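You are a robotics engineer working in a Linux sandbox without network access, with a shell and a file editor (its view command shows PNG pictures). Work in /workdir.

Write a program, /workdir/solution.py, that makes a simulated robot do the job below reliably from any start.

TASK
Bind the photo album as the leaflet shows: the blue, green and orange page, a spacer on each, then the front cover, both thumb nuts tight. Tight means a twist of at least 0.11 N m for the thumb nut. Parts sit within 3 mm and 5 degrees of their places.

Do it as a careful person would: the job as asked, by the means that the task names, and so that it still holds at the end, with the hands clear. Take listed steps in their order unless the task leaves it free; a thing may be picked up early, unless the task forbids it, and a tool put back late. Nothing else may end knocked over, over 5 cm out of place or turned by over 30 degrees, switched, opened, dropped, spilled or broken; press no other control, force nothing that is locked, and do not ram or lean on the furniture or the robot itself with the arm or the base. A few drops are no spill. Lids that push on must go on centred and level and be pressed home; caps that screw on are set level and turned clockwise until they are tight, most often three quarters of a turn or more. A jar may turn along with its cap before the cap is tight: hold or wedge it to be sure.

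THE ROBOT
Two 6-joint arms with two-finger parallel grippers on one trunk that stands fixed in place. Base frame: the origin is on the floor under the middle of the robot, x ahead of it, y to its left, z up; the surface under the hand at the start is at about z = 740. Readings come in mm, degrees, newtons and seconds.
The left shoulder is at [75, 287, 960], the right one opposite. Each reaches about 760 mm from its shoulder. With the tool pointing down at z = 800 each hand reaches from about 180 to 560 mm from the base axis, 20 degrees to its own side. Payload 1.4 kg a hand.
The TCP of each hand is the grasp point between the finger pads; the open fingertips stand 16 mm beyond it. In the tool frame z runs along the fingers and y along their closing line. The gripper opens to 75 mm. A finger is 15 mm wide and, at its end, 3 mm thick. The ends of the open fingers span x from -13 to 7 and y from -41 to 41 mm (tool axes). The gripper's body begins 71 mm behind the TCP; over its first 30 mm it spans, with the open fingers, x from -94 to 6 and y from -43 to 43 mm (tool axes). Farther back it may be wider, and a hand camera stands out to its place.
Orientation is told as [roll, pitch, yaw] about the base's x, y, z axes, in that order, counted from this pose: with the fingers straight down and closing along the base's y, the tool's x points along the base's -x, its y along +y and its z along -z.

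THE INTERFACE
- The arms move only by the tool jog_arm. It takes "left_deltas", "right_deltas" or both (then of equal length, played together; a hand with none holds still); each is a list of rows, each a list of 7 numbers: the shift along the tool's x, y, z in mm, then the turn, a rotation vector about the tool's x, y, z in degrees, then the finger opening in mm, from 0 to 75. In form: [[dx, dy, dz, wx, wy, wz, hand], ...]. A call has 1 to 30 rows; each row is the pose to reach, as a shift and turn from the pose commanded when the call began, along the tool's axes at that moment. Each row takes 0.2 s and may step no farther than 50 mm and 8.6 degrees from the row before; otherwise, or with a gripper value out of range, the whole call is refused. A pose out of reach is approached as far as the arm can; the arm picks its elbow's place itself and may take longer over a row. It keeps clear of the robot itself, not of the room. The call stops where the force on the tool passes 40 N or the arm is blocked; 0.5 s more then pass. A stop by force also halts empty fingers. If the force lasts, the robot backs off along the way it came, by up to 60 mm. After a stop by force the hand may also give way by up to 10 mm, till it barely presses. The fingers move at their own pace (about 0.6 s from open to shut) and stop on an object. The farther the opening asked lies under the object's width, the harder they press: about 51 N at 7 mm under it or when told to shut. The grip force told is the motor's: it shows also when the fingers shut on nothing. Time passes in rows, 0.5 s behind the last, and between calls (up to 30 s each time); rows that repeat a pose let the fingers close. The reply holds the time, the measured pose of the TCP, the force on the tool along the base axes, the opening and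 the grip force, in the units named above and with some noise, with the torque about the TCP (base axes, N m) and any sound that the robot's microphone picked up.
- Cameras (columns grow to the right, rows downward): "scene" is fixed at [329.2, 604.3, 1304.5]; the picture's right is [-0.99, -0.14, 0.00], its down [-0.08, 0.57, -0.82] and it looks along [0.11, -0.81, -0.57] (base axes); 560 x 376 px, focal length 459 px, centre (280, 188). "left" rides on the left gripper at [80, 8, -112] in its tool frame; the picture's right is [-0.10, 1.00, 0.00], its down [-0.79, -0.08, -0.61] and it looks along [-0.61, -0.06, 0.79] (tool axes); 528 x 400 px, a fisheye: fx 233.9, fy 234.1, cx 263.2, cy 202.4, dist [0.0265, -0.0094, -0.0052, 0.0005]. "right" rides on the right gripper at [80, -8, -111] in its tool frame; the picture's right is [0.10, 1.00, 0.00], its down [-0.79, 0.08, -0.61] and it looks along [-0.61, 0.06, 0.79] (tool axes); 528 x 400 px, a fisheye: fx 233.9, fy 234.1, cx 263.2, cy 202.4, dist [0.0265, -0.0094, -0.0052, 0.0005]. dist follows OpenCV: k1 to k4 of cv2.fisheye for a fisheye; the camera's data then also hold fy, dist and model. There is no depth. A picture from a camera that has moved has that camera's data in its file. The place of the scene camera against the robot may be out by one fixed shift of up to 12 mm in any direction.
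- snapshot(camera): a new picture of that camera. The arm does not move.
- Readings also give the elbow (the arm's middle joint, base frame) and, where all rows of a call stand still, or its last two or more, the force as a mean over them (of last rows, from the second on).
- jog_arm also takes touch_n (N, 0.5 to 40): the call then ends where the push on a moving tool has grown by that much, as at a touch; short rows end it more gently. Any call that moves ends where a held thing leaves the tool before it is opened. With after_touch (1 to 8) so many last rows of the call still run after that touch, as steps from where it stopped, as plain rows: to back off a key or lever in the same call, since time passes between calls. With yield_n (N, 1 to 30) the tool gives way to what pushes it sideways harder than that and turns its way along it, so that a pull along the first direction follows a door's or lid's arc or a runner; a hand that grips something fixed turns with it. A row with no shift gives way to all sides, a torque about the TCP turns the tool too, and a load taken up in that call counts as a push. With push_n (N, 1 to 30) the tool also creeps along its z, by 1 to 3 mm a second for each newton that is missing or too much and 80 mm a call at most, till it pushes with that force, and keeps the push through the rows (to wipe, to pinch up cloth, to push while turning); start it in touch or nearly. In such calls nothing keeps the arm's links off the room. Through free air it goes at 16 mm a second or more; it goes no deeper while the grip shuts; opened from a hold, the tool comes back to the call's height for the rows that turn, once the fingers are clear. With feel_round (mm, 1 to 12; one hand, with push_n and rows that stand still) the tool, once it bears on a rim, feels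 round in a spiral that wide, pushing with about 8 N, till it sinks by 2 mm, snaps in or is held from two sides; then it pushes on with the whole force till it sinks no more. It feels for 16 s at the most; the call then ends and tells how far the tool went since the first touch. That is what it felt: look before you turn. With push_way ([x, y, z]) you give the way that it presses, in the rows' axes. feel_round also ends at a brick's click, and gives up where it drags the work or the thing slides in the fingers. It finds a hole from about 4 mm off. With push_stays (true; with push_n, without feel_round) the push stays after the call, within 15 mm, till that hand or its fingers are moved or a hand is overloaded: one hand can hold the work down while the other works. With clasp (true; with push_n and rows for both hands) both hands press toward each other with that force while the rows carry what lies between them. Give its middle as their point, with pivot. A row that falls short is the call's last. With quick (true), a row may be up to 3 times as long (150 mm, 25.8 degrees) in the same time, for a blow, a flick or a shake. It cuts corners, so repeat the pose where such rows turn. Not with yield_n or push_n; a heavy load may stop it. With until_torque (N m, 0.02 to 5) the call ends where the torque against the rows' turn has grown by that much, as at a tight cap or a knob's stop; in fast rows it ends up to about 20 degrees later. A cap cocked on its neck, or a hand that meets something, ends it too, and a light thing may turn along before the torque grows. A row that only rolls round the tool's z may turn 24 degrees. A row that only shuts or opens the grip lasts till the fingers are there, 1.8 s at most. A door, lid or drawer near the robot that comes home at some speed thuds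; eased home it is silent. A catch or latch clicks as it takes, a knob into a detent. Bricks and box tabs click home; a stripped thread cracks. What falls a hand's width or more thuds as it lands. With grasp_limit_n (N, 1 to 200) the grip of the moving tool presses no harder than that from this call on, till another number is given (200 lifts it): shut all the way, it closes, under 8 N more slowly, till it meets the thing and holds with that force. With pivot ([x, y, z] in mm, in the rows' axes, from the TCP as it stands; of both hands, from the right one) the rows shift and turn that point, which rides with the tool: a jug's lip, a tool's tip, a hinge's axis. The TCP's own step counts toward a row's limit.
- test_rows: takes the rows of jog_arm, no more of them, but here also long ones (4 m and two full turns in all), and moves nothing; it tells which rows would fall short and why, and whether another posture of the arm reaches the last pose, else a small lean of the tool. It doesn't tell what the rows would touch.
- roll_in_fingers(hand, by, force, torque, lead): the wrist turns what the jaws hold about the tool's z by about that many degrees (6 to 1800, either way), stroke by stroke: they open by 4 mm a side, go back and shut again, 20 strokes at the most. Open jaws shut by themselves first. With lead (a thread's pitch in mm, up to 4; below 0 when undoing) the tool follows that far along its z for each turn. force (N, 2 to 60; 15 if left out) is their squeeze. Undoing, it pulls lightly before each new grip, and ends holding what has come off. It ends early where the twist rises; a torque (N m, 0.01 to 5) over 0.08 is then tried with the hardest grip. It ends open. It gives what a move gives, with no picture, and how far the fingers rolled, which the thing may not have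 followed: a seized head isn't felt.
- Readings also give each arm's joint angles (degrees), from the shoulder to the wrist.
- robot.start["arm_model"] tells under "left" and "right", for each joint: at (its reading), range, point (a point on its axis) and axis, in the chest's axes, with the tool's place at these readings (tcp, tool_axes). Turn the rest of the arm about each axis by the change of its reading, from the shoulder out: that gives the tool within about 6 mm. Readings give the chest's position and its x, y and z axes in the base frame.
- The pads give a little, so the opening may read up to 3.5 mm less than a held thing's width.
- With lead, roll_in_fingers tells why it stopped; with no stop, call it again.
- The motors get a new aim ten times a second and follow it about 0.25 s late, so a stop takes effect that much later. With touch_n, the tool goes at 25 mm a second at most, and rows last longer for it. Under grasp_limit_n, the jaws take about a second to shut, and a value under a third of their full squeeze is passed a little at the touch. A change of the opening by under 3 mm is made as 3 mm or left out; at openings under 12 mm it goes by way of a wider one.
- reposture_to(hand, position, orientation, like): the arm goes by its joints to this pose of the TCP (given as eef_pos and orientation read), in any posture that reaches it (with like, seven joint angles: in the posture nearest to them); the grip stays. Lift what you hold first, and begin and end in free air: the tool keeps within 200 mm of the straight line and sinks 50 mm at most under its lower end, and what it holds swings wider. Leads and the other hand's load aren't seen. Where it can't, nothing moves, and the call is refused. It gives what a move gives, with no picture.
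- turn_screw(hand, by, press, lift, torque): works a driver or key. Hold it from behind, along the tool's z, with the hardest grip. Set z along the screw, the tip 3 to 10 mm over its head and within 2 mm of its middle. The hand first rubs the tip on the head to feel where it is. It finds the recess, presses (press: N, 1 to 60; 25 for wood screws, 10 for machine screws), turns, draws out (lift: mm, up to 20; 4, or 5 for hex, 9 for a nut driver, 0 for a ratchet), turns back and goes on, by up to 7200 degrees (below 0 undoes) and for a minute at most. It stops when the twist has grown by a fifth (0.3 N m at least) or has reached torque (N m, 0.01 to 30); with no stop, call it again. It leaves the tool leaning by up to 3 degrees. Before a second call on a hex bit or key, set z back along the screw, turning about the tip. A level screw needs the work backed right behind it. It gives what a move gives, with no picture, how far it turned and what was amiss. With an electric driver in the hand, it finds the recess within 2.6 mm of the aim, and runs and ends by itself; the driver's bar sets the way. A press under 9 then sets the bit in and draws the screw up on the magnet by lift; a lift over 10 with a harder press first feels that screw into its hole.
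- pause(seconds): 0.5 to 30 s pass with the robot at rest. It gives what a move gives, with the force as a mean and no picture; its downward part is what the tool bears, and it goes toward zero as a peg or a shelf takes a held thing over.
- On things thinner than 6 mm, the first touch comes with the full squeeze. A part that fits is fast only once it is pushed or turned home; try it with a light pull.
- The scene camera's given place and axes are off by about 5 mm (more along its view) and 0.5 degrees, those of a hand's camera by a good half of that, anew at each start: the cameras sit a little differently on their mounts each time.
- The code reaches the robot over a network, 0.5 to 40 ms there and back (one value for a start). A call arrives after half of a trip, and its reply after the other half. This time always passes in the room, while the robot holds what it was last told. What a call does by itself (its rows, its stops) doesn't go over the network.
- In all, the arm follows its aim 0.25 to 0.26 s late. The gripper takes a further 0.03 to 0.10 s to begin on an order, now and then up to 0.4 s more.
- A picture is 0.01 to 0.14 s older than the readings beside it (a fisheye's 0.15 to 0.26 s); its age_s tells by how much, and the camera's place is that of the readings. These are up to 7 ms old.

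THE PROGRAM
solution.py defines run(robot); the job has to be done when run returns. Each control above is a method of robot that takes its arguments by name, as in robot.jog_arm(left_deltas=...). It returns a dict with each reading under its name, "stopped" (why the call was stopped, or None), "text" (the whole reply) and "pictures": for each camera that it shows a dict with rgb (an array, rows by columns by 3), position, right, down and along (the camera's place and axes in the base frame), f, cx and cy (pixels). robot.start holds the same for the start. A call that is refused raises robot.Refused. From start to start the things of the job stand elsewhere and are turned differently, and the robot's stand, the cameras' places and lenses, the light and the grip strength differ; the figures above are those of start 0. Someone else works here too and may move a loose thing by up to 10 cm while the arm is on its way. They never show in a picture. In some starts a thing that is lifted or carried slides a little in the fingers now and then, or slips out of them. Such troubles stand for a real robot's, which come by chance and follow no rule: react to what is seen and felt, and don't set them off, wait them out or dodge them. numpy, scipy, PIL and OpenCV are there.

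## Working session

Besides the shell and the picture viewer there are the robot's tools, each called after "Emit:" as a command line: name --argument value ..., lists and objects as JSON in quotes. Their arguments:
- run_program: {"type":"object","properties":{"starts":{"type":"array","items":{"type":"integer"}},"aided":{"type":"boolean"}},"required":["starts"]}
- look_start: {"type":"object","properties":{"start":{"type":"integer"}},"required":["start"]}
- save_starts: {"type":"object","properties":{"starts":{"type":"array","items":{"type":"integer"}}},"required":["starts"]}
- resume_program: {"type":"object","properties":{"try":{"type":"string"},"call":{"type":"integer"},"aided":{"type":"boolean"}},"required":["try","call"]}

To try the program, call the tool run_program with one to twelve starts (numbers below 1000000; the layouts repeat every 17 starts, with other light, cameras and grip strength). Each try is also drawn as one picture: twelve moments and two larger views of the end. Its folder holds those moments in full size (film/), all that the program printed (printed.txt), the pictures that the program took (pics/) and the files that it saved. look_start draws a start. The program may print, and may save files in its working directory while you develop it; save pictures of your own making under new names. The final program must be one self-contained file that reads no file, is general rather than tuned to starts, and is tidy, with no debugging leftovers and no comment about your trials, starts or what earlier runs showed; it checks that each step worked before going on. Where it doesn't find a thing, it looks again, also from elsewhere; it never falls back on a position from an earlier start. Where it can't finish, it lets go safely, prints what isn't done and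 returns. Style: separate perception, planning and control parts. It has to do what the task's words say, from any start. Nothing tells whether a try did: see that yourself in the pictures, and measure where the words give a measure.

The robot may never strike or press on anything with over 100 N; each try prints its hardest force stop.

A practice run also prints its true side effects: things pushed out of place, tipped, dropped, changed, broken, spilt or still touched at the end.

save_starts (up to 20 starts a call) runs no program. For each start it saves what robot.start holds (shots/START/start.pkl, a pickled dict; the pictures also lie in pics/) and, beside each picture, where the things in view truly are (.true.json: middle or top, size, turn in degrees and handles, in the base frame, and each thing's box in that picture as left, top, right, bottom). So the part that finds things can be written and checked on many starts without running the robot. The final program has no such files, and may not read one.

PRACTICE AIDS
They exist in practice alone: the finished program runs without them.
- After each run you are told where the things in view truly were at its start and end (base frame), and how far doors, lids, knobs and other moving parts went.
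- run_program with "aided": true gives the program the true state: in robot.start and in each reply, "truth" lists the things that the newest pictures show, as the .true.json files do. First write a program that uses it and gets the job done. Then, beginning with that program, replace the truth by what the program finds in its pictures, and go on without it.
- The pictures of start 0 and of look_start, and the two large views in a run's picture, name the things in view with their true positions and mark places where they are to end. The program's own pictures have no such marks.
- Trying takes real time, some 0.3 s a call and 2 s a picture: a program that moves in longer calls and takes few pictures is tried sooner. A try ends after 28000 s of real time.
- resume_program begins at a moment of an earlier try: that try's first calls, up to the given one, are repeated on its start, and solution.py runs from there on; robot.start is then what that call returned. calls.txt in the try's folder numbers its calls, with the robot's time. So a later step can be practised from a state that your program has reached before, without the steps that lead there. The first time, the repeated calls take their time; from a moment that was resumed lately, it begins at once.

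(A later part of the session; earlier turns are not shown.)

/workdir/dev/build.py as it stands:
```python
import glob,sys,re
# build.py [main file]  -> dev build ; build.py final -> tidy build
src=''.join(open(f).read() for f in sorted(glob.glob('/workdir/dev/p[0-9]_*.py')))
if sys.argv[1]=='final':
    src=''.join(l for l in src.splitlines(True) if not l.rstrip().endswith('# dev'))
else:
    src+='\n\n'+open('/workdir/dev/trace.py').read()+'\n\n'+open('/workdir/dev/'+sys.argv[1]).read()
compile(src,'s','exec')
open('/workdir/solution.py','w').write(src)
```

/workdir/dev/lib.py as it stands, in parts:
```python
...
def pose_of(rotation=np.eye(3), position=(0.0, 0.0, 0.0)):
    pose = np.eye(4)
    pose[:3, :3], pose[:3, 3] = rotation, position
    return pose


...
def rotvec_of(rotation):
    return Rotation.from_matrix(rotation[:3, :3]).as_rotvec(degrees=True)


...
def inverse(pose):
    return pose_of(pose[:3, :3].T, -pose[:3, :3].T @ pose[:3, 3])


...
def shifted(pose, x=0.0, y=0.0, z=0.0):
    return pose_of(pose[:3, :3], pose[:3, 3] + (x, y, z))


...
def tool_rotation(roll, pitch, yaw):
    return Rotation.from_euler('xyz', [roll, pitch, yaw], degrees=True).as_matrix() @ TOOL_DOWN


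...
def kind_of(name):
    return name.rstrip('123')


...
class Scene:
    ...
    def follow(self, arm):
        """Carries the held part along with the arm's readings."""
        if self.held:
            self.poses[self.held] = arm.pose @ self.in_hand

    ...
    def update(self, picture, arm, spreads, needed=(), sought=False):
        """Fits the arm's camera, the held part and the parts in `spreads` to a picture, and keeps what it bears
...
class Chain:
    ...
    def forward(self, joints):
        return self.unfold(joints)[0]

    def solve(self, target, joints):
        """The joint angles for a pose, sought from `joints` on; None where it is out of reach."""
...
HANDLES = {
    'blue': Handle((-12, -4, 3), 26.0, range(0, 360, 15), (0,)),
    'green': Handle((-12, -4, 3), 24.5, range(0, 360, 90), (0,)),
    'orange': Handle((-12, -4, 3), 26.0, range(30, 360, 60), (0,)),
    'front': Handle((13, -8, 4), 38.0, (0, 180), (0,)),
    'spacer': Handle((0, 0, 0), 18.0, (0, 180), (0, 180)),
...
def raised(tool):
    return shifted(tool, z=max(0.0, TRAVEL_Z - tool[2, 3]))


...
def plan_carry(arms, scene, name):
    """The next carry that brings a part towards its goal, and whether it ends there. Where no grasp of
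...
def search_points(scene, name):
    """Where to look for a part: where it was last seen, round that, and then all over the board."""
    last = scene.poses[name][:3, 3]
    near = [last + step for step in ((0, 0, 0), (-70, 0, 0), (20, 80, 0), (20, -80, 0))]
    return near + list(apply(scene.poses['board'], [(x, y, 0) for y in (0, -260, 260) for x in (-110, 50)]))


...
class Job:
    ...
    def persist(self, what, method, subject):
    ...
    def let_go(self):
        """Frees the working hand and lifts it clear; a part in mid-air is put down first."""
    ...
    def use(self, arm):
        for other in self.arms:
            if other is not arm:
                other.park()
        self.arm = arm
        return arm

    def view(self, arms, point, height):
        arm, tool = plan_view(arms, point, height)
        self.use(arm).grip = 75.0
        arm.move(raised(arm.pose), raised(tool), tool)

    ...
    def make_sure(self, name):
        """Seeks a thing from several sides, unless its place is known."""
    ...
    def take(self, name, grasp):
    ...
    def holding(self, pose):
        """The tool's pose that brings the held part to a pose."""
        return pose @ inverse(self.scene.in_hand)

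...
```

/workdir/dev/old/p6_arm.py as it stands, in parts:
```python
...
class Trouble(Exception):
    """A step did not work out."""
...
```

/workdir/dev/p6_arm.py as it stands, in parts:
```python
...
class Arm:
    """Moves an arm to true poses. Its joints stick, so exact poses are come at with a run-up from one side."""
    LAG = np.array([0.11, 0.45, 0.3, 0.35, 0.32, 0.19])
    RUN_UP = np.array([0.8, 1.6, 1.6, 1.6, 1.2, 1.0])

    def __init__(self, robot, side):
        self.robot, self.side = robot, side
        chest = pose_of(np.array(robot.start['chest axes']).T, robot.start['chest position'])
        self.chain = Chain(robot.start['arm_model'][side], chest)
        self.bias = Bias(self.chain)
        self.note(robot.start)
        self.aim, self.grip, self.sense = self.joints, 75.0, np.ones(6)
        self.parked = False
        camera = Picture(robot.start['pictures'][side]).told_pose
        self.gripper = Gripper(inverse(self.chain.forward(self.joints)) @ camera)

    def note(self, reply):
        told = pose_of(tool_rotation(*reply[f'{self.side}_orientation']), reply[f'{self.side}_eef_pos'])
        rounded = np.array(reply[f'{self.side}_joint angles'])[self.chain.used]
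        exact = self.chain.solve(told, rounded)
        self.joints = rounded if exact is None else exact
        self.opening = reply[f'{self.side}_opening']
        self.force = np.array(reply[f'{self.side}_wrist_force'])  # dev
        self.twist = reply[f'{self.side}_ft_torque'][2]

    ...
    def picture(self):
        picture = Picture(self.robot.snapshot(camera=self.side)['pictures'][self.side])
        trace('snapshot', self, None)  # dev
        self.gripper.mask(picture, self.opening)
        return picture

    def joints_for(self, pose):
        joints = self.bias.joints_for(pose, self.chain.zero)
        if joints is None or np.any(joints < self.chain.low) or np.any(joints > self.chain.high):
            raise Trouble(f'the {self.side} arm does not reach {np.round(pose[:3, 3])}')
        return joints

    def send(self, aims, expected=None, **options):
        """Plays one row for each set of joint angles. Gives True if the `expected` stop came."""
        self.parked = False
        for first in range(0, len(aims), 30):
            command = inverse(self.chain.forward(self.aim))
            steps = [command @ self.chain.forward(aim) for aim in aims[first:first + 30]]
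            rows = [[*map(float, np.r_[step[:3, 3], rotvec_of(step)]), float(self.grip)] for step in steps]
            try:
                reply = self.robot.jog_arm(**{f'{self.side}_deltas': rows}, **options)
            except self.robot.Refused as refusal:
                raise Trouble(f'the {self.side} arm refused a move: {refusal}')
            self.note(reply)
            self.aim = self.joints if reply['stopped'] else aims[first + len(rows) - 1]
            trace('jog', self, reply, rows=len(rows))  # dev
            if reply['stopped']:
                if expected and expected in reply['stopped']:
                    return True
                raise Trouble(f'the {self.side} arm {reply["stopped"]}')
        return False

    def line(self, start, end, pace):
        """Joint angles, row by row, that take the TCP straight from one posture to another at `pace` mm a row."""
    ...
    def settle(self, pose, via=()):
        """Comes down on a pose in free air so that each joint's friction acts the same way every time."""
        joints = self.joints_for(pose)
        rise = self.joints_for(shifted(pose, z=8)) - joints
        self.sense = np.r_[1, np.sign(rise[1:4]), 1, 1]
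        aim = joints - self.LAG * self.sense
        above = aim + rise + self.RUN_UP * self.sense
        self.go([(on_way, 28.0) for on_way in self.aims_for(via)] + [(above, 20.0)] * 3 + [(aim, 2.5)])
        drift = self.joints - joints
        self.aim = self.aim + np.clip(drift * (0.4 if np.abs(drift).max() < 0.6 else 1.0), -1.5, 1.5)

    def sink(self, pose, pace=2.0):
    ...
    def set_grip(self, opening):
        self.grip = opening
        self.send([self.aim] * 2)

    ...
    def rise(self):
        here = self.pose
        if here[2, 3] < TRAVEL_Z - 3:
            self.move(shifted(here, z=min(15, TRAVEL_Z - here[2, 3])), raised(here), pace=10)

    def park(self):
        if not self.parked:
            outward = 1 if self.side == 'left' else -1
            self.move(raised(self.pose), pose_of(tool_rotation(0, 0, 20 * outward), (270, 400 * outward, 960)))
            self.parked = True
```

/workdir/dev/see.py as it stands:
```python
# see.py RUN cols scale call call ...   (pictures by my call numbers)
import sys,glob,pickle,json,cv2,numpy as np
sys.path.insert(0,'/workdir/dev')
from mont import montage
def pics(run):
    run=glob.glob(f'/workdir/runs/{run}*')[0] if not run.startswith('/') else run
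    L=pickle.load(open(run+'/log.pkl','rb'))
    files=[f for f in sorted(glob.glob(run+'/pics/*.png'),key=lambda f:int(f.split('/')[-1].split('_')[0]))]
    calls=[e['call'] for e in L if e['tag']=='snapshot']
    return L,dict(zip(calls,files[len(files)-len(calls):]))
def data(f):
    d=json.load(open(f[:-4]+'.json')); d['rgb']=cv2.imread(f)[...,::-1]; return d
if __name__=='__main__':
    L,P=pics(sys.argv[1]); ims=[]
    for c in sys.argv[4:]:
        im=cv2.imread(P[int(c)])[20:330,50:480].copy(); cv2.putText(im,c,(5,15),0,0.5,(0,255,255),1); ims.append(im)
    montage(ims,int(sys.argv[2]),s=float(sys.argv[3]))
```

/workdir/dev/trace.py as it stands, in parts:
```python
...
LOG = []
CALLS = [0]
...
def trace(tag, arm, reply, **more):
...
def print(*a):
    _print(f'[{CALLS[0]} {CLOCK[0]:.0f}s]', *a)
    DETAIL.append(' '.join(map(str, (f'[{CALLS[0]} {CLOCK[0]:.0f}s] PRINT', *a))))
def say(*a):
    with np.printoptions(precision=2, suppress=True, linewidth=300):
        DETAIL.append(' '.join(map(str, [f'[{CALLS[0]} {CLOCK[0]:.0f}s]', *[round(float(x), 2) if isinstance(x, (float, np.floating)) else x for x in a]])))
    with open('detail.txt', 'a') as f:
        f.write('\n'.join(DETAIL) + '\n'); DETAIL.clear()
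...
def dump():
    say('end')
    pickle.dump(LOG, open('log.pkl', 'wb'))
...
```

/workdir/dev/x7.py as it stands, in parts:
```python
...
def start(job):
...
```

```bash
cd /workdir/dev; mkdir -p old/v15; cp p[0-9]_*.py trace.py old/v15/
python - <<'E'
import re
s=open('p6_arm.py').read()
s=s.replace("""        self.aim, self.grip, self.sense = self.joints, 75.0, np.ones(6)
""","""        self.aim, self.grip, self.sense, self.sag = self.joints, 75.0, np.ones(6), np.zeros(6)
""")
s=s.replace("""        self.force = np.array(reply[f'{self.side}_wrist_force'])  # dev
""","""        self.force = np.array(reply[f'{self.side}_wrist_force'])
""")
s=s.replace("""    def joints_for(self, pose):
        joints = self.bias.joints_for(pose, self.chain.zero)
""","""    def joints_for(self, pose):
        \"\"\"The joint angles to command for a pose, with allowance for how the arm has lately sagged.\"\"\"
        joints = self.bias.joints_for(pose, self.chain.zero)
""")
s=s.replace("""does not reach {np.round(pose[:3, 3])}')
        return joints
""","""does not reach {np.round(pose[:3, 3])}')
        return joints - self.sag
""")
s=s.replace("""            self.aim = self.joints if reply['stopped'] else aims[first + len(rows) - 1]
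            trace('jog', self, reply, rows=len(rows))  # dev
            if reply['stopped']:
                if expected and expected in reply['stopped']:
                    return True
                raise Trouble(f'the {self.side} arm {reply["stopped"]}')
""","""            stop = reply['stopped'] or ('fell short of a pose' if 'out of reach' in reply['text'] else None)
            self.aim = self.joints if stop else aims[first + len(rows) - 1]
            trace('jog', self, reply, rows=len(rows))  # dev
            if stop and expected and expected in stop:
                return True
            if stop:
                raise Trouble(f'the {self.side} arm {stop}')
""")
s=s.replace("""        drift = self.joints - joints
        self.aim = self.aim + np.clip(drift * (0.4 if np.abs(drift).max() < 0.6 else 1.0), -1.5, 1.5)
""","""        if self.force[2] > self.TOUCH:
            self.sag = np.zeros(6)
            raise Trouble(f'the {self.side} hand has come down on something')
        drift = self.joints - joints - self.sag
        self.sag = np.clip(self.sag + drift * (0.4 if np.abs(drift).max() < 0.6 else 0.8), -1.2, 1.2)
        say('    settled', drift, 'sag', self.sag, self.force)  # dev
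""")
s=s.replace("""1.2, 1.0])

    def __init__""","""1.2, 1.0])
    TOUCH = 4.5  # N

    def __init__""")
s=s.replace("rise = self.joints_for(shifted(pose, z=8)) - joints","rise = self.joints_for(shifted(pose, z=8)) - joints")
open('p6_arm.py','w').write(s)
E
cat > x8.py <<'E'
import pickle, time, traceback, random
def reach_map(job):
    arm=job.arms[1]; out=[]
    for yaw in (-60,0,60):
      for z in (770,850,900):
        for y in range(-440,-79,60):
          for x in range(140,301,20):
            pose=pose_of(tool_rotation(0,0,yaw),(x,y,z))
            j=arm.chain.solve(pose,arm.chain.zero)
            S=inverse(arm.chain.forward(arm.aim))@pose
            r=job.robot.test_rows(right_deltas=[[*map(float,np.r_[S[:3,3],rotvec_of(S)]),75.0]])
            out.append((x,y,z,yaw,j,r['text']))
            if 'short' not in r['text'] and 'body' not in r['text']: break
    pickle.dump(out,open('reach.pkl','wb'))
def drop(job,name,rng):
    scene=job.scene
    job.make_sure(name)
    carry,direct=plan_carry(job.arms,scene,name)
    arm=job.use(carry.arm); job.take(name,carry.grasp)
    arm.rise()
    tool=raised(job.holding(carry.end))
    aims=arm.line(arm.aim,arm.joints_for(tool),28.0)
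    k=rng.randrange(len(aims))
    command=inverse(arm.chain.forward(arm.aim))
    steps=[command@arm.chain.forward(a) for a in aims[:k+2]]
    rows=[[*map(float,np.r_[s[:3,3],rotvec_of(s)]),0.0 if i<k else HANDLES[kind_of(name)].width+4] for i,s in enumerate(steps)]
    reply=job.robot.jog_arm(**{arm.side+'_deltas':rows}); arm.note(reply); arm.aim=arm.joints if reply['stopped'] else aims[len(rows)-1]; trace('jog',arm,reply,rows=len(rows))
    scene.follow(arm); scene.held=None; arm.set_grip(75.0); arm.set_grip(75.0)
    say('DROPPED',name,scene.poses[name][:3,3])
    LOG.append(dict(tag='drop',call=CALLS[0],name=name,pose=scene.poses[name]))
    scene.unsure.add(name)
    for point in search_points(scene,name)[:3]:
        try:
            job.view(job.arms,point,140); pic=job.arm.picture(); scene.update(pic,job.arm,{})
            job.arm.set_grip(75.0)
        except Trouble as t: print(t)
def _go(robot):
    job=Job(robot); steps=job.steps()
    seed=int(abs(robot.start['left_eef_pos'][0])*10+abs(robot.start['pictures']['left']['rgb'].mean())*1000)
    rng=random.Random(seed)
    for s in steps[:3]: job.persist(*s)
    for name in ['nut2','nut1','spacer1','spacer2','spacer3',rng.choice(['blue','green','orange','front'])]:
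        try: drop(job,name,rng)
        except Trouble as t:
            print(name,t); job.let_go()
    for a in job.arms: a.park()
    if robot.start['left_eef_pos'][0]<0: pass
    return job
def run(robot):
    try:
        job=_go(robot)
        if REACH: reach_map(job)
    except Exception:
        say(traceback.format_exc()); raise
    finally:
        dump()
REACH=True
E
python build.py x8.py
```

```text
(no output)
```

Emit:
run_program --starts '[1]' --aided true

```text
start 1: the program ran to its end; ended at 285 s after 409 calls; force stops 0; side effects: none; picture: runs/016_start1/film.png
truly, at the start (base frame, mm): album page middle [512.0, 30.0, 762.0], turned -90.0 degrees; album spacer middle [364.0, -105.0, 753.0], turned -90.0 degrees; album page middle [512.0, 235.0, 762.0], turned -90.0 degrees; album spacer middle [364.0, -155.0, 753.0], turned -90.0 degrees; album page middle [362.0, 235.0, 762.0], turned -90.0 degrees; album spacer middle [364.0, -205.0, 753.0], turned -90.0 degrees; front cover middle [512.0, -160.0, 763.0], turned -90.0 degrees; thumb nut middle [329.0, -265.0, 755.0], turned -90.0 degrees; thumb nut middle [389.0, -265.0, 755.0], turned -90.0 degrees; back cover middle [364.0, 30.0, 775.0], turned -90.0 degrees; photo album project board middle [434.0, 20.0, 748.0], turned -90.0 degrees; photo album leaflet middle [719.0, 35.0, 873.0], turned -91.0 degrees
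truly, at the end (base frame, mm): album page middle [512.0, 30.0, 762.0], turned -90.0 degrees; album spacer middle [368.0, -28.0, 757.0], turned -90.0 degrees; album page middle [512.0, 235.0, 762.0], turned -90.0 degrees; album spacer middle [370.0, -30.0, 766.0], turned -90.0 degrees; album page middle [365.0, 235.0, 762.0], turned -90.0 degrees; album spacer middle [368.0, -172.0, 753.0], turned -90.0 degrees; front cover middle [512.0, -160.0, 763.0], turned -90.0 degrees; thumb nut middle [334.0, 75.0, 759.0], turned -33.0 degrees; thumb nut middle [399.0, 71.0, 759.0], turned -33.0 degrees; yellow rainbow t-shirt middle [544.0, -499.0, 773.0], its own corners (two of the hem, then the upper outer ends) [[478.0, -502.0, 741.0], [534.0, -504.0, 741.0], [572.0, -598.0, 741.0], [486.0, -421.0, 746.0]], the middle of its top edge [627.0, -505.0, 742.0], 20% lying open; back cover middle [364.0, 30.0, 775.0], turned -90.0 degrees
```

```bash
cd /workdir/dev; export OMP_NUM_THREADS=1; cat > t46.py <<'E'
from ana import *
R=pickle.load(open('/workdir/runs/016_start1/reach.pkl','rb'))
print(R[0][5][:400]); print(R[-1][5][:400])
for x,y,z,yaw,j,t in R:
    ok='short' not in t and 'body' not in t
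    if ok or True: print(x,y,z,yaw,None if j is None else j.round(0),'OK' if ok else t.split('\n')[0][:90])
E
python t46.py | cut -c8- | awk 'NR<4 || /OK/' | head -70; grep -E "DROPPED|PRINT|STOP" ../runs/016_start1/detail.txt; grep settled ../runs/016_start1/detail.txt | head -20
```

```text
right hand would fall short: row 1 (row 1: the arm would meet the robot's body; short by 32.0 mm and 5.0 degrees; no clear posture reaches the last pose from here; it does with the tool turned by [4.0, 14.0, 0.0] degrees about the base axes)
every row is in reach
140 -440 770 -60 [-60.  10. 150.  20.  90.  -0.] right hand would fall short: row 1 (row 1: the arm would meet the robot's body; short by 3
180 -440 770 -60 [-51.  14. 145.  21.  90.   9.] OK
220 -380 770 -60 [-33.  12. 147.  21.  90.  27.] OK
220 -320 770 -60 [-18.   7. 153.  19.  90.  42.] OK
240 -260 770 -60 [  1.   9. 151.  20.  90.  61.] OK
240 -200 770 -60 [ 17.  11. 149.  20.  90.  77.] OK
220 -140 770 -60 [ 34.  12. 147.  21.  90.  94.] OK
240 -80 770 -60 [ 42.  21. 134.  25.  90. 102.] OK
160 -440 850 -60 [-56.  -4. 140.  44.  90.   4.] OK
220 -380 850 -60 [-33.  -4. 139.  44.  90.  27.] OK
220 -320 850 -60 [-18. -10. 145.  45.  90.  42.] OK
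220 -260 850 -60 [  1. -12. 146.  46.  90.  61.] OK
220 -200 850 -60 [ 19. -10. 144.  45.  90.  79.] OK
220 -140 850 -60 [ 34.  -3. 139.  44.  90.  94.] OK
220 -80 850 -60 [ 45.   5. 131.  45.  90. 105.] OK
140 -440 900 -60 [-60. -12. 134.  58.  90.  -0.] OK
180 -380 900 -60 [-40. -17. 137.  60.  90.  20.] OK
180 -320 900 -60 [-22. -25. 142.  63.  90.  38.] OK
200 -260 900 -60 [  1. -23. 141.  62.  90.  61.] OK
160 -200 900 -60 [ 27. -30. 145.  65.  90.  87.] OK
140 -140 900 -60 [ 50. -24. 141.  62.  90. 110.] OK
160 -80 900 -60 [ 56.  -9. 131.  58.  90. 116.] OK
180 -440 770 0 [-40.  12. 148.  21.  90. -40.] OK
200 -380 770 0 [-23.   9. 151.  20.  90. -23.] OK
220 -320 770 0 [ -6.  10. 150.  20.  90.  -6.] OK
220 -260 770 0 [ 11.  10. 150.  20.  90.  11.] OK
220 -200 770 0 [ 26.  14. 145.  21.  90.  26.] OK
200 -140 770 0 [ 41.  16. 141.  23.  90.  41.] OK
180 -80 770 0 [ 53.  21. 133.  25.  90.  53.] OK
180 -440 850 0 [-40.  -4. 140.  44.  90. -40.] OK
180 -380 850 0 [-26. -12. 146.  46.  90. -26.] OK
240 -320 850 0 [ -5.  -2. 138.  44.  90.  -5.] OK
240 -260 850 0 [ 10.  -1. 137.  44.  90.  10.] OK
200 -200 850 0 [ 29.  -5. 141.  45.  90.  29.] OK
180 -140 850 0 [ 44.  -1. 137.  44.  90.  44.] OK
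180 -80 850 0 [ 53.   8. 127.  45.  90.  53.] OK
140 -440 900 0 [-48. -16. 137.  59.  90. -48.] OK
140 -380 900 0 [-33. -27. 143.  64.  90. -33.] OK
220 -320 900 0 [ -6. -12. 134.  58.  90.  -6.] OK
220 -260 900 0 [ 11. -11. 133.  58.  90.  11.] OK
160 -200 900 0 [ 35. -19. 139.  60.  90.  35.] OK
140 -140 900 0 [ 52. -13. 134.  58.  90.  52.] OK
140 -80 900 0 [ 61.  -1. 124.  57.  90.  61.] OK
240 -440 770 60 [-27.  13. 145.  21.  90. -87.] OK
240 -380 770 60 [-12.  10. 150.  20.  90. -72.] OK
240 -320 770 60 [  5.   9. 151.  20.  90. -55.] OK
240 -260 770 60 [ 21.  12. 148.  21.  90. -39.] OK
240 -200 770 60 [ 34.  16. 141.  23.  90. -26.] OK
240 -140 770 60 [ 44.  23. 131.  26.  90. -16.] OK
240 -80 770 60 [ 52.  30. 119.  31.  90.  -8.] OK
220 -440 850 60 [-29.  -6. 141.  45.  90. -89.] OK
220 -380 850 60 [-13. -11. 145.  46.  90. -73.] OK
220 -320 850 60 [  6. -12. 146.  46.  90. -54.] OK
220 -260 850 60 [ 23.  -8. 143.  45.  90. -37.] OK
220 -200 850 60 [ 37.  -1. 137.  44.  90. -23.] OK
220 -140 850 60 [ 47.   7. 128.  45.  90. -13.] OK
220 -80 850 60 [ 55.  17. 116.  47.  90.  -5.] OK
140 -440 900 60 [ -45.  -28.  144.   64.   90. -105.] OK
180 -380 900 60 [-16. -27. 143.  63.  90. -76.] OK
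200 -320 900 60 [  6. -22. 141.  62.  90. -54.] OK
160 -260 900 60 [ 33. -27. 144.  64.  90. -27.] OK
180 -200 900 60 [ 44. -14. 135.  59.  90. -16.] OK
140 -140 900 60 [ 63.  -8. 130.  57.  90.   3.] OK
140 -80 900 60 [ 68.   4. 119.  57.  90.   8.] OK
[36 57s] DROPPED nut2 [398.47  98.07 834.88]
[59 101s] DROPPED nut1 [332.86  97.27 833.82]
[82 146s] DROPPED spacer1 [366.26   8.63 835.34]
[105 191s] DROPPED spacer2 [367.04  28.08 836.82]
[128 234s] DROPPED spacer3 [ 368.66 -122.6   832.82]
[150 269s] DROPPED orange [363.38 199.07 833.43]
[23 36s]     settled [ 0.19  0.24  0.11 -0.1   0.03  0.17] sag [ 0.08  0.1   0.04 -0.04  0.01  0.07] [0.1 0.1 0.3]
[25 40s]     settled [-0.03 -0.24  0.08  0.26 -0.15 -0.25] sag [ 0.06  0.    0.08  0.06 -0.05 -0.03] [-0.3  0.2  0.1]
[27 43s]     settled [ 0.    0.2   0.18 -0.54  0.05 -0.07] sag [ 0.07  0.08  0.15 -0.15 -0.03 -0.06] [-0.1  0.1 -0.2]
[29 47s]     settled [ 0.13  0.06  0.06 -0.15  0.13  0.07] sag [ 0.12  0.11  0.17 -0.21  0.02 -0.03] [ 0.4 -0.8 -0.1]
[48 84s]     settled [-0.03 -0.39  0.17  0.42  0.02  0.21] sag [ 0.11 -0.05  0.24 -0.05  0.03  0.05] [1.4 0.1 0.4]
[50 87s]     settled [-0.07  0.47 -0.14  0.19  0.07 -0.09] sag [0.08 0.14 0.18 0.03 0.06 0.02] [-0.5  0.2  0. ]
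[52 90s]     settled [ 0.09  0.16  0.04 -0.5  -0.19 -0.07] sag [ 0.11  0.21  0.2  -0.17 -0.01 -0.01] [0.3 0.7 0.5]
[73 134s]     settled [ 0.04 -0.34  0.05  0.2   0.09  0.19] sag [ 0.13  0.07  0.22 -0.09  0.02  0.07] [ 0.8  0.7 -0.1]
[75 138s]     settled [-0.01  0.03  0.09 -0.2  -0.05 -0.13] sag [ 0.12  0.08  0.26 -0.17  0.    0.02] [ 0.4  0.5 -0.1]
[96 178s]     settled [ 0.07  0.02 -0.08  0.12 -0.25  0.13] sag [ 0.15  0.09  0.23 -0.12 -0.1   0.07] [-0.8 -0.3 -0.1]
[98 182s]     settled [-0.04 -0.25  0.41 -0.22 -0.06 -0.1 ] sag [ 0.13 -0.01  0.39 -0.21 -0.12  0.03] [ 0.6  0.8 -0.6]
[119 222s]     settled [-0.11  0.22 -0.15 -0.09 -0.06 -0.04] sag [ 0.09  0.08  0.33 -0.25 -0.15  0.01] [-0.4  0.7  0.1]
[121 226s]     settled [-0.07 -0.07 -0.06  0.05  0.02 -0.11] sag [ 0.06  0.05  0.31 -0.23 -0.14 -0.03] [-0.4  0.4  0. ]
[139 254s]     settled [ 0.04 -0.05  0.4  -0.32 -0.03  0.21] sag [ 0.02 -0.02  0.16 -0.13 -0.01  0.08] [ 0.2 -0.9  0. ]
[141 258s]     settled [ 0.06 -0.26  0.55 -0.31  0.18  0.2 ] sag [ 0.04 -0.12  0.38 -0.25  0.06  0.16] [ 0.  -0.1  1.1]
[143 262s]     settled [-0.04  0.06  0.02  0.12 -0.17 -0.28] sag [ 0.03 -0.1   0.39 -0.2  -0.01  0.05] [-0.6  0.  -0.4]
```

```bash
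cd /workdir/dev; sed -i 's/^REACH=True/REACH=False/' x8.py; python build.py x8.py
```

```text
(no output)
```

Emit:
run_program --starts '[0,2,19,36,102,105,109,110]' --aided true

```text
start 0: the program ran to its end; ended at 264 s after 150 calls; force stops 0; side effects: none; picture: runs/017_start0/film.png
truly, at the start (base frame, mm): album page middle [562.0, -70.0, 762.0], turned -90.0 degrees; album spacer middle [414.0, -205.0, 753.0], turned -90.0 degrees; album page middle [562.0, 135.0, 762.0], turned -90.0 degrees; album spacer middle [414.0, -255.0, 753.0], turned -90.0 degrees; album page middle [412.0, 135.0, 762.0], turned -90.0 degrees; album spacer middle [414.0, -305.0, 753.0], turned -90.0 degrees; front cover middle [562.0, -260.0, 763.0], turned -90.0 degrees; thumb nut middle [379.0, -365.0, 755.0], turned -90.0 degrees; thumb nut middle [439.0, -365.0, 755.0], turned -90.0 degrees; back cover middle [414.0, -70.0, 775.0], turned -90.0 degrees; photo album project board middle [484.0, -80.0, 748.0], turned -90.0 degrees
truly, at the end (base frame, mm): album page middle [562.0, -70.0, 762.0], turned -90.0 degrees; album spacer middle [414.0, -31.0, 757.0], turned 90.0 degrees; album page middle [520.0, 81.0, 761.0], turned -90.0 degrees; album spacer middle [417.0, -19.0, 765.0], turned -90.0 degrees; album page middle [412.0, 135.0, 762.0], turned -90.0 degrees; album spacer middle [414.0, -293.0, 753.0], turned -90.0 degrees; front cover middle [562.0, -260.0, 763.0], turned -90.0 degrees; thumb nut middle [374.0, -104.0, 762.0], turned -23.0 degrees; thumb nut middle [417.0, -159.0, 755.0], turned -96.0 degrees; back cover middle [414.0, -70.0, 775.0], turned -90.0 degrees; yellow rainbow t-shirt middle [594.0, -599.0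, 773.0], its own corners (two of the hem, then the upper outer ends) [[528.0, -602.0, 741.0], [584.0, -604.0, 741.0], [622.0, -698.0, 741.0], [536.0, -521.0, 746.0]], the middle of its top edge [677.0, -605.0, 742.0], 20% lying open; photo album project board middle [484.0, -80.0, 748.0], turned -90.0 degrees

start 2: the program ran to its end; ended at 181 s after 111 calls; force stops 0; side effects: none; picture: runs/017_start2/film.png
truly, at the start (base frame, mm): album page middle [462.0, -20.0, 762.0], turned -90.0 degrees; album spacer middle [314.0, -155.0, 753.0], turned -90.0 degrees; album page middle [462.0, 185.0, 762.0], turned -90.0 degrees; album spacer middle [314.0, -205.0, 753.0], turned -90.0 degrees; album page middle [312.0, 185.0, 762.0], turned -90.0 degrees; album spacer middle [314.0, -255.0, 753.0], turned -90.0 degrees; front cover middle [462.0, -210.0, 763.0], turned -90.0 degrees; thumb nut middle [279.0, -315.0, 755.0], turned -90.0 degrees; thumb nut middle [339.0, -315.0, 755.0], turned -90.0 degrees; back cover middle [314.0, -20.0, 775.0], turned -90.0 degrees; photo album project board middle [384.0, -30.0, 748.0], turned -90.0 degrees; photo album leaflet middle [669.0, -125.0, 873.0], turned -90.0 degrees; yellow rainbow t-shirt middle [494.0, -549.0, 773.0], its own corners (two of the hem, then the upper outer ends) [[428.0, -552.0, 741.0], [484.0, -554.0, 741.0], [522.0, -647.0, 741.0], [436.0, -471.0, 746.0]], the middle of its top edge [577.0, -555.0, 742.0], 20% lying open
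truly, at the end (base frame, mm): album page middle [462.0, -20.0, 762.0], turned -90.0 degrees; album spacer middle [316.0, -156.0, 753.0], turned -90.0 degrees; album page middle [462.0, 185.0, 762.0], turned -90.0 degrees; album spacer middle [314.0, -205.0, 753.0], turned -90.0 degrees; album page middle [317.0, 120.0, 761.0], turned -90.0 degrees; album spacer middle [314.0, -257.0, 753.0], turned -90.0 degrees; front cover middle [462.0, -210.0, 763.0], turned -90.0 degrees; thumb nut middle [282.0, -299.0, 755.0], turned 83.0 degrees; thumb nut middle [340.0, -315.0, 755.0], turned -90.0 degrees; yellow rainbow t-shirt middle [494.0, -549.0, 773.0], its own corners (two of the hem, then the upper outer ends) [[428.0, -552.0, 741.0], [484.0, -554.0, 741.0], [522.0, -647.0, 741.0], [436.0, -471.0, 746.0]], the middle of its top edge [577.0, -555.0, 742.0], 20% lying open; back cover middle [314.0, -20.0, 775.0], turned -90.0 degrees; photo album project board middle [384.0, -30.0, 748.0], turned -90.0 degrees
[36 52s] the right arm fell short of a pose
[53 79s] the right arm fell short of a pose
[65 100s] spacer1 the right arm stopped in row 6 (right hand): the held thing left the tool; the commanded pose is now the measured one
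[74 120s] spacer2 spacer2 is not where it should be
[85 138s] spacer3 spacer3 is not where it should be

start 19: the program ran to its end; ended at 240 s after 140 calls; force stops 0; side effects: none; picture: runs/017_start19/film.png
truly, at the start (base frame, mm): album page middle [462.0, -20.0, 762.0], turned -90.0 degrees; album spacer middle [314.0, -155.0, 753.0], turned -90.0 degrees; album page middle [462.0, 185.0, 762.0], turned -90.0 degrees; album spacer middle [314.0, -205.0, 753.0], turned -90.0 degrees; album page middle [312.0, 185.0, 762.0], turned -90.0 degrees; album spacer middle [314.0, -255.0, 753.0], turned -90.0 degrees; front cover middle [462.0, -210.0, 763.0], turned -90.0 degrees; thumb nut middle [279.0, -315.0, 755.0], turned -90.0 degrees; thumb nut middle [339.0, -315.0, 755.0], turned -90.0 degrees; back cover middle [314.0, -20.0, 775.0], turned -90.0 degrees; photo album project board middle [384.0, -30.0, 748.0], turned -90.0 degrees; photo album leaflet middle [669.0, -125.0, 873.0], turned -90.0 degrees
truly, at the end (base frame, mm): album page middle [462.0, -20.0, 762.0], turned -90.0 degrees; album spacer middle [319.0, -132.0, 753.0], turned -91.0 degrees; album page middle [462.0, 184.0, 762.0], turned -89.0 degrees; album spacer middle [319.0, 30.0, 757.0], turned -90.0 degrees; album page middle [312.0, 185.0, 762.0], turned -90.0 degrees; album spacer middle [318.0, -256.0, 753.0], turned -90.0 degrees; front cover middle [462.0, -210.0, 763.0], turned -90.0 degrees; thumb nut middle [283.0, -14.0, 759.0], turned -65.0 degrees; thumb nut middle [340.0, -315.0, 755.0], turned -90.0 degrees; yellow rainbow t-shirt middle [494.0, -549.0, 773.0], its own corners (two of the hem, then the upper outer ends) [[428.0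, -552.0, 741.0], [484.0, -554.0, 741.0], [522.0, -647.0, 741.0], [436.0, -471.0, 746.0]], the middle of its top edge [577.0, -555.0, 742.0], 20% lying open; back cover middle [314.0, -20.0, 775.0], turned -90.0 degrees; photo album project board middle [384.0, -30.0, 748.0], turned -90.0 degrees
[38 55s] the right arm fell short of a pose
[117 205s] spacer3 the right arm stopped in row 11 (right hand): the held thing left the tool; the commanded pose is now the measured one

start 36: the program ran to its end; ended at 228 s after 138 calls; force stops 0; side effects: none; picture: runs/017_start36/film.png
truly, at the start (base frame, mm): album page middle [462.0, -20.0, 762.0], turned -90.0 degrees; album spacer middle [314.0, -155.0, 753.0], turned -90.0 degrees; album page middle [462.0, 185.0, 762.0], turned -90.0 degrees; album spacer middle [314.0, -205.0, 753.0], turned -90.0 degrees; album page middle [312.0, 185.0, 762.0], turned -90.0 degrees; album spacer middle [314.0, -255.0, 753.0], turned -90.0 degrees; front cover middle [462.0, -210.0, 763.0], turned -90.0 degrees; thumb nut middle [279.0, -315.0, 755.0], turned -90.0 degrees; thumb nut middle [339.0, -315.0, 755.0], turned -90.0 degrees; back cover middle [314.0, -20.0, 775.0], turned -90.0 degrees; photo album project board middle [384.0, -30.0, 748.0], turned -90.0 degrees; photo album leaflet middle [669.0, -125.0, 873.0], turned -90.0 degrees; yellow rainbow t-shirt middle [494.0, -549.0, 773.0], its own corners (two of the hem, then the upper outer ends) [[428.0, -552.0, 741.0], [484.0, -554.0, 741.0], [522.0, -647.0, 741.0], [436.0, -471.0, 746.0]], the middle of its top edge [577.0, -555.0, 742.0], 20% lying open
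truly, at the end (base frame, mm): album page middle [462.0, -20.0, 762.0], turned -90.0 degrees; album spacer middle [316.0, -155.0, 753.0], turned -91.0 degrees; album page middle [462.0, 185.0, 762.0], turned -90.0 degrees; album spacer middle [319.0, 29.0, 761.0], turned -86.0 degrees; album page middle [315.0, 177.0, 762.0], turned -90.0 degrees; album spacer middle [314.0, -255.0, 753.0], turned -90.0 degrees; front cover middle [462.0, -210.0, 763.0], turned -90.0 degrees; thumb nut middle [282.0, -293.0, 755.0], turned -88.0 degrees; thumb nut middle [339.0, -315.0, 755.0], turned -90.0 degrees; yellow rainbow t-shirt middle [494.0, -549.0, 773.0], its own corners (two of the hem, then the upper outer ends) [[428.0, -552.0, 741.0], [484.0, -554.0, 741.0], [522.0, -647.0, 741.0], [436.0, -471.0, 746.0]], the middle of its top edge [577.0, -555.0, 742.0], 20% lying open; back cover middle [316.0, -14.0, 777.0], turned -91.0 degrees; photo album project board middle [384.0, -30.0, 748.0], turned -90.0 degrees
[36 53s] the right arm fell short of a pose
[54 83s] the right arm fell short of a pose
[55 84s] the right arm fell short of a pose
[67 105s] spacer1 the right arm stopped in row 7 (right hand): the held thing left the tool; the commanded pose is now the measured one
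[132 218s] the board is not where it was
[134 221s] the board is not where it was

start 102: the program ran to its end; ended at 253 s after 144 calls; force stops 0; side effects: none; picture: runs/017_start102/film.png
truly, at the start (base frame, mm): album page middle [562.0, -70.0, 762.0], turned -90.0 degrees; album spacer middle [414.0, -205.0, 753.0], turned -90.0 degrees; album page middle [562.0, 135.0, 762.0], turned -90.0 degrees; album spacer middle [414.0, -255.0, 753.0], turned -90.0 degrees; album page middle [412.0, 135.0, 762.0], turned -90.0 degrees; album spacer middle [414.0, -305.0, 753.0], turned -90.0 degrees; front cover middle [562.0, -260.0, 763.0], turned -90.0 degrees; thumb nut middle [379.0, -365.0, 755.0], turned -90.0 degrees; thumb nut middle [439.0, -365.0, 755.0], turned -90.0 degrees; back cover middle [414.0, -70.0, 775.0], turned -90.0 degrees; photo album project board middle [484.0, -80.0, 748.0], turned -90.0 degrees
truly, at the end (base frame, mm): album page middle [562.0, -70.0, 762.0], turned -90.0 degrees; album spacer middle [414.0, -207.0, 753.0], turned -90.0 degrees; album page middle [552.0, 127.0, 762.0], turned -90.0 degrees; album spacer middle [414.0, -255.0, 753.0], turned -90.0 degrees; album page middle [412.0, 135.0, 762.0], turned -90.0 degrees; album spacer middle [412.0, -100.0, 757.0], turned -90.0 degrees; front cover middle [562.0, -260.0, 763.0], turned -90.0 degrees; thumb nut middle [381.0, -344.0, 755.0], turned -88.0 degrees; thumb nut middle [445.0, -50.0, 759.0], turned -64.0 degrees; back cover middle [414.0, -70.0, 775.0], turned -90.0 degrees; yellow rainbow t-shirt middle [594.0, -599.0, 773.0], its own corners (two of the hem, then the upper outer ends) [[528.0, -602.0, 741.0], [584.0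, -604.0, 741.0], [622.0, -698.0, 741.0], [536.0, -521.0, 746.0]], the middle of its top edge [677.0, -605.0, 742.0], 20% lying open
[59 99s] the right arm fell short of a pose
[66 112s] spacer1 spacer1 is not where it should be

start 105: the program ran to its end; ended at 234 s after 116 calls; force stops 0; side effects: none; picture: runs/017_start105/film.png
truly, at the start (base frame, mm): album page middle [562.0, 80.0, 762.0], turned -90.0 degrees; album spacer middle [414.0, -55.0, 753.0], turned -90.0 degrees; album page middle [562.0, 285.0, 762.0], turned -90.0 degrees; album spacer middle [414.0, -105.0, 753.0], turned -90.0 degrees; album page middle [412.0, 285.0, 762.0], turned -90.0 degrees; album spacer middle [414.0, -155.0, 753.0], turned -90.0 degrees; front cover middle [562.0, -110.0, 763.0], turned -90.0 degrees; thumb nut middle [379.0, -215.0, 755.0], turned -90.0 degrees; thumb nut middle [454.0, -198.0, 755.0], turned 169.0 degrees; back cover middle [414.0, 80.0, 775.0], turned -90.0 degrees; photo album project board middle [484.0, 70.0, 748.0], turned -90.0 degrees; yellow rainbow t-shirt middle [594.0, -449.0, 773.0], its own corners (two of the hem, then the upper outer ends) [[528.0, -452.0, 741.0], [584.0, -454.0, 741.0], [622.0, -547.0, 741.0], [537.0, -371.0, 746.0]], the middle of its top edge [677.0, -455.0, 742.0], 20% lying open
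truly, at the end (base frame, mm): album page middle [422.0, 85.0, 785.0], turned -91.0 degrees; album spacer middle [414.0, -55.0, 753.0], turned -90.0 degrees; album page middle [562.0, 285.0, 762.0], turned -90.0 degrees; album spacer middle [407.0, -100.0, 753.0], turned -73.0 degrees; album page middle [412.0, 285.0, 762.0], turned -90.0 degrees; album spacer middle [414.0, -155.0, 753.0], turned -90.0 degrees; front cover middle [562.0, -110.0, 763.0], turned -90.0 degrees; thumb nut middle [390.0, 112.0, 799.0], turned -40.0 degrees; thumb nut middle [454.0, -198.0, 755.0], turned 170.0 degrees; yellow rainbow t-shirt middle [594.0, -449.0, 773.0], its own corners (two of the hem, then the upper outer ends) [[528.0, -452.0, 741.0], [584.0, -454.0, 741.0], [622.0, -547.0, 741.0], [537.0, -371.0, 746.0]], the middle of its top edge [677.0, -455.0, 742.0], 20% lying open; back cover middle [414.0, 80.0, 775.0], turned -90.0 degrees; photo album project board middle [484.0, 70.0, 748.0], turned -90.0 degrees
[28 49s] nut2 nut2 is not where it should be
[65 140s] spacer1 spacer1 is not where it should be
[91 186s] spacer3 spacer3 is not where it should be

start 109: the program ran to its end; ended at 267 s after 149 calls; force stops 0; side effects: none; picture: runs/017_start109/film.png
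truly, at the start (base frame, mm): album page middle [562.0, 130.0, 762.0], turned -90.0 degrees; album spacer middle [414.0, -5.0, 753.0], turned -90.0 degrees; album page middle [562.0, 335.0, 762.0], turned -90.0 degrees; album spacer middle [414.0, -55.0, 753.0], turned -90.0 degrees; album page middle [412.0, 335.0, 762.0], turned -90.0 degrees; album spacer middle [414.0, -105.0, 753.0], turned -90.0 degrees; front cover middle [562.0, -60.0, 763.0], turned -90.0 degrees; thumb nut middle [379.0, -165.0, 755.0], turned -90.0 degrees; thumb nut middle [439.0, -165.0, 755.0], turned -90.0 degrees; back cover middle [414.0, 130.0, 775.0], turned -90.0 degrees; photo album project board middle [484.0, 120.0, 748.0], turned -90.0 degrees; yellow rainbow t-shirt middle [594.0, -399.0, 773.0], its own corners (two of the hem, then the upper outer ends) [[528.0, -402.0, 741.0], [584.0, -404.0, 741.0], [622.0, -497.0, 741.0], [537.0, -321.0, 746.0]], the middle of its top edge [677.0, -405.0, 742.0], 20% lying open
truly, at the end (base frame, mm): album page middle [534.0, 136.0, 764.0], turned -90.0 degrees; album spacer middle [410.0, 13.0, 753.0], turned -90.0 degrees; album page middle [562.0, 335.0, 762.0], turned -90.0 degrees; album spacer middle [415.0, 124.0, 757.0], turned -90.0 degrees; album page middle [412.0, 335.0, 762.0], turned -90.0 degrees; album spacer middle [414.0, -106.0, 753.0], turned -90.0 degrees; front cover middle [562.0, -60.0, 763.0], turned -90.0 degrees; thumb nut middle [499.0, 79.0, 755.0], turned -117.0 degrees; thumb nut middle [454.0, -73.0, 755.0], turned -71.0 degrees; back cover middle [414.0, 130.0, 775.0], turned -90.0 degrees; yellow rainbow t-shirt middle [594.0, -399.0, 773.0], its own corners (two of the hem, then the upper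 outer ends) [[528.0, -402.0, 741.0], [584.0, -404.0, 741.0], [622.0, -497.0, 741.0], [537.0, -321.0, 746.0]], the middle of its top edge [677.0, -405.0, 742.0], 20% lying open; photo album project board middle [484.0, 120.0, 748.0], turned -90.0 degrees

start 110: the program ran to its end; ended at 274 s after 136 calls; force stops 0; side effects: none; picture: runs/017_start110/film.png
truly, at the start (base frame, mm): album page middle [512.0, 80.0, 762.0], turned -90.0 degrees; album spacer middle [364.0, -55.0, 753.0], turned -90.0 degrees; album page middle [512.0, 285.0, 762.0], turned -90.0 degrees; album spacer middle [364.0, -105.0, 753.0], turned -90.0 degrees; album page middle [362.0, 285.0, 762.0], turned -90.0 degrees; album spacer middle [364.0, -155.0, 753.0], turned -90.0 degrees; front cover middle [505.0, -96.0, 763.0], turned 78.0 degrees; thumb nut middle [329.0, -215.0, 755.0], turned -90.0 degrees; thumb nut middle [389.0, -215.0, 755.0], turned -90.0 degrees; back cover middle [364.0, 80.0, 775.0], turned -90.0 degrees; photo album project board middle [434.0, 70.0, 748.0], turned -90.0 degrees; photo album leaflet middle [721.0, 115.0, 873.0], turned -90.0 degrees
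truly, at the end (base frame, mm): album page middle [512.0, 80.0, 762.0], turned -90.0 degrees; album spacer middle [364.0, 122.0, 757.0], turned -90.0 degrees; album page middle [512.0, 285.0, 762.0], turned -90.0 degrees; album spacer middle [364.0, -105.0, 753.0], turned -90.0 degrees; album page middle [365.0, 191.0, 787.0], turned -91.0 degrees; album spacer middle [364.0, -155.0, 753.0], turned -90.0 degrees; front cover middle [505.0, -96.0, 763.0], turned 78.0 degrees; thumb nut middle [360.0, -124.0, 755.0], turned -75.0 degrees; thumb nut middle [411.0, -127.0, 755.0], turned -74.0 degrees; yellow rainbow t-shirt middle [544.0, -449.0, 773.0], its own corners (two of the hem, then the upper outer ends) [[478.0, -452.0, 741.0], [534.0, -454.0, 741.0], [572.0, -548.0, 741.0], [486.0, -371.0, 746.0]], the middle of its top edge [627.0, -455.0, 742.0], 20% lying open; back cover middle [364.0, 80.0, 775.0], turned -90.0 degrees; photo album project board middle [434.0, 70.0, 748.0], turned -90.0 degrees
[101 214s] spacer2 spacer2 is not where it should be
[110 229s] spacer3 spacer3 is not where it should be
```

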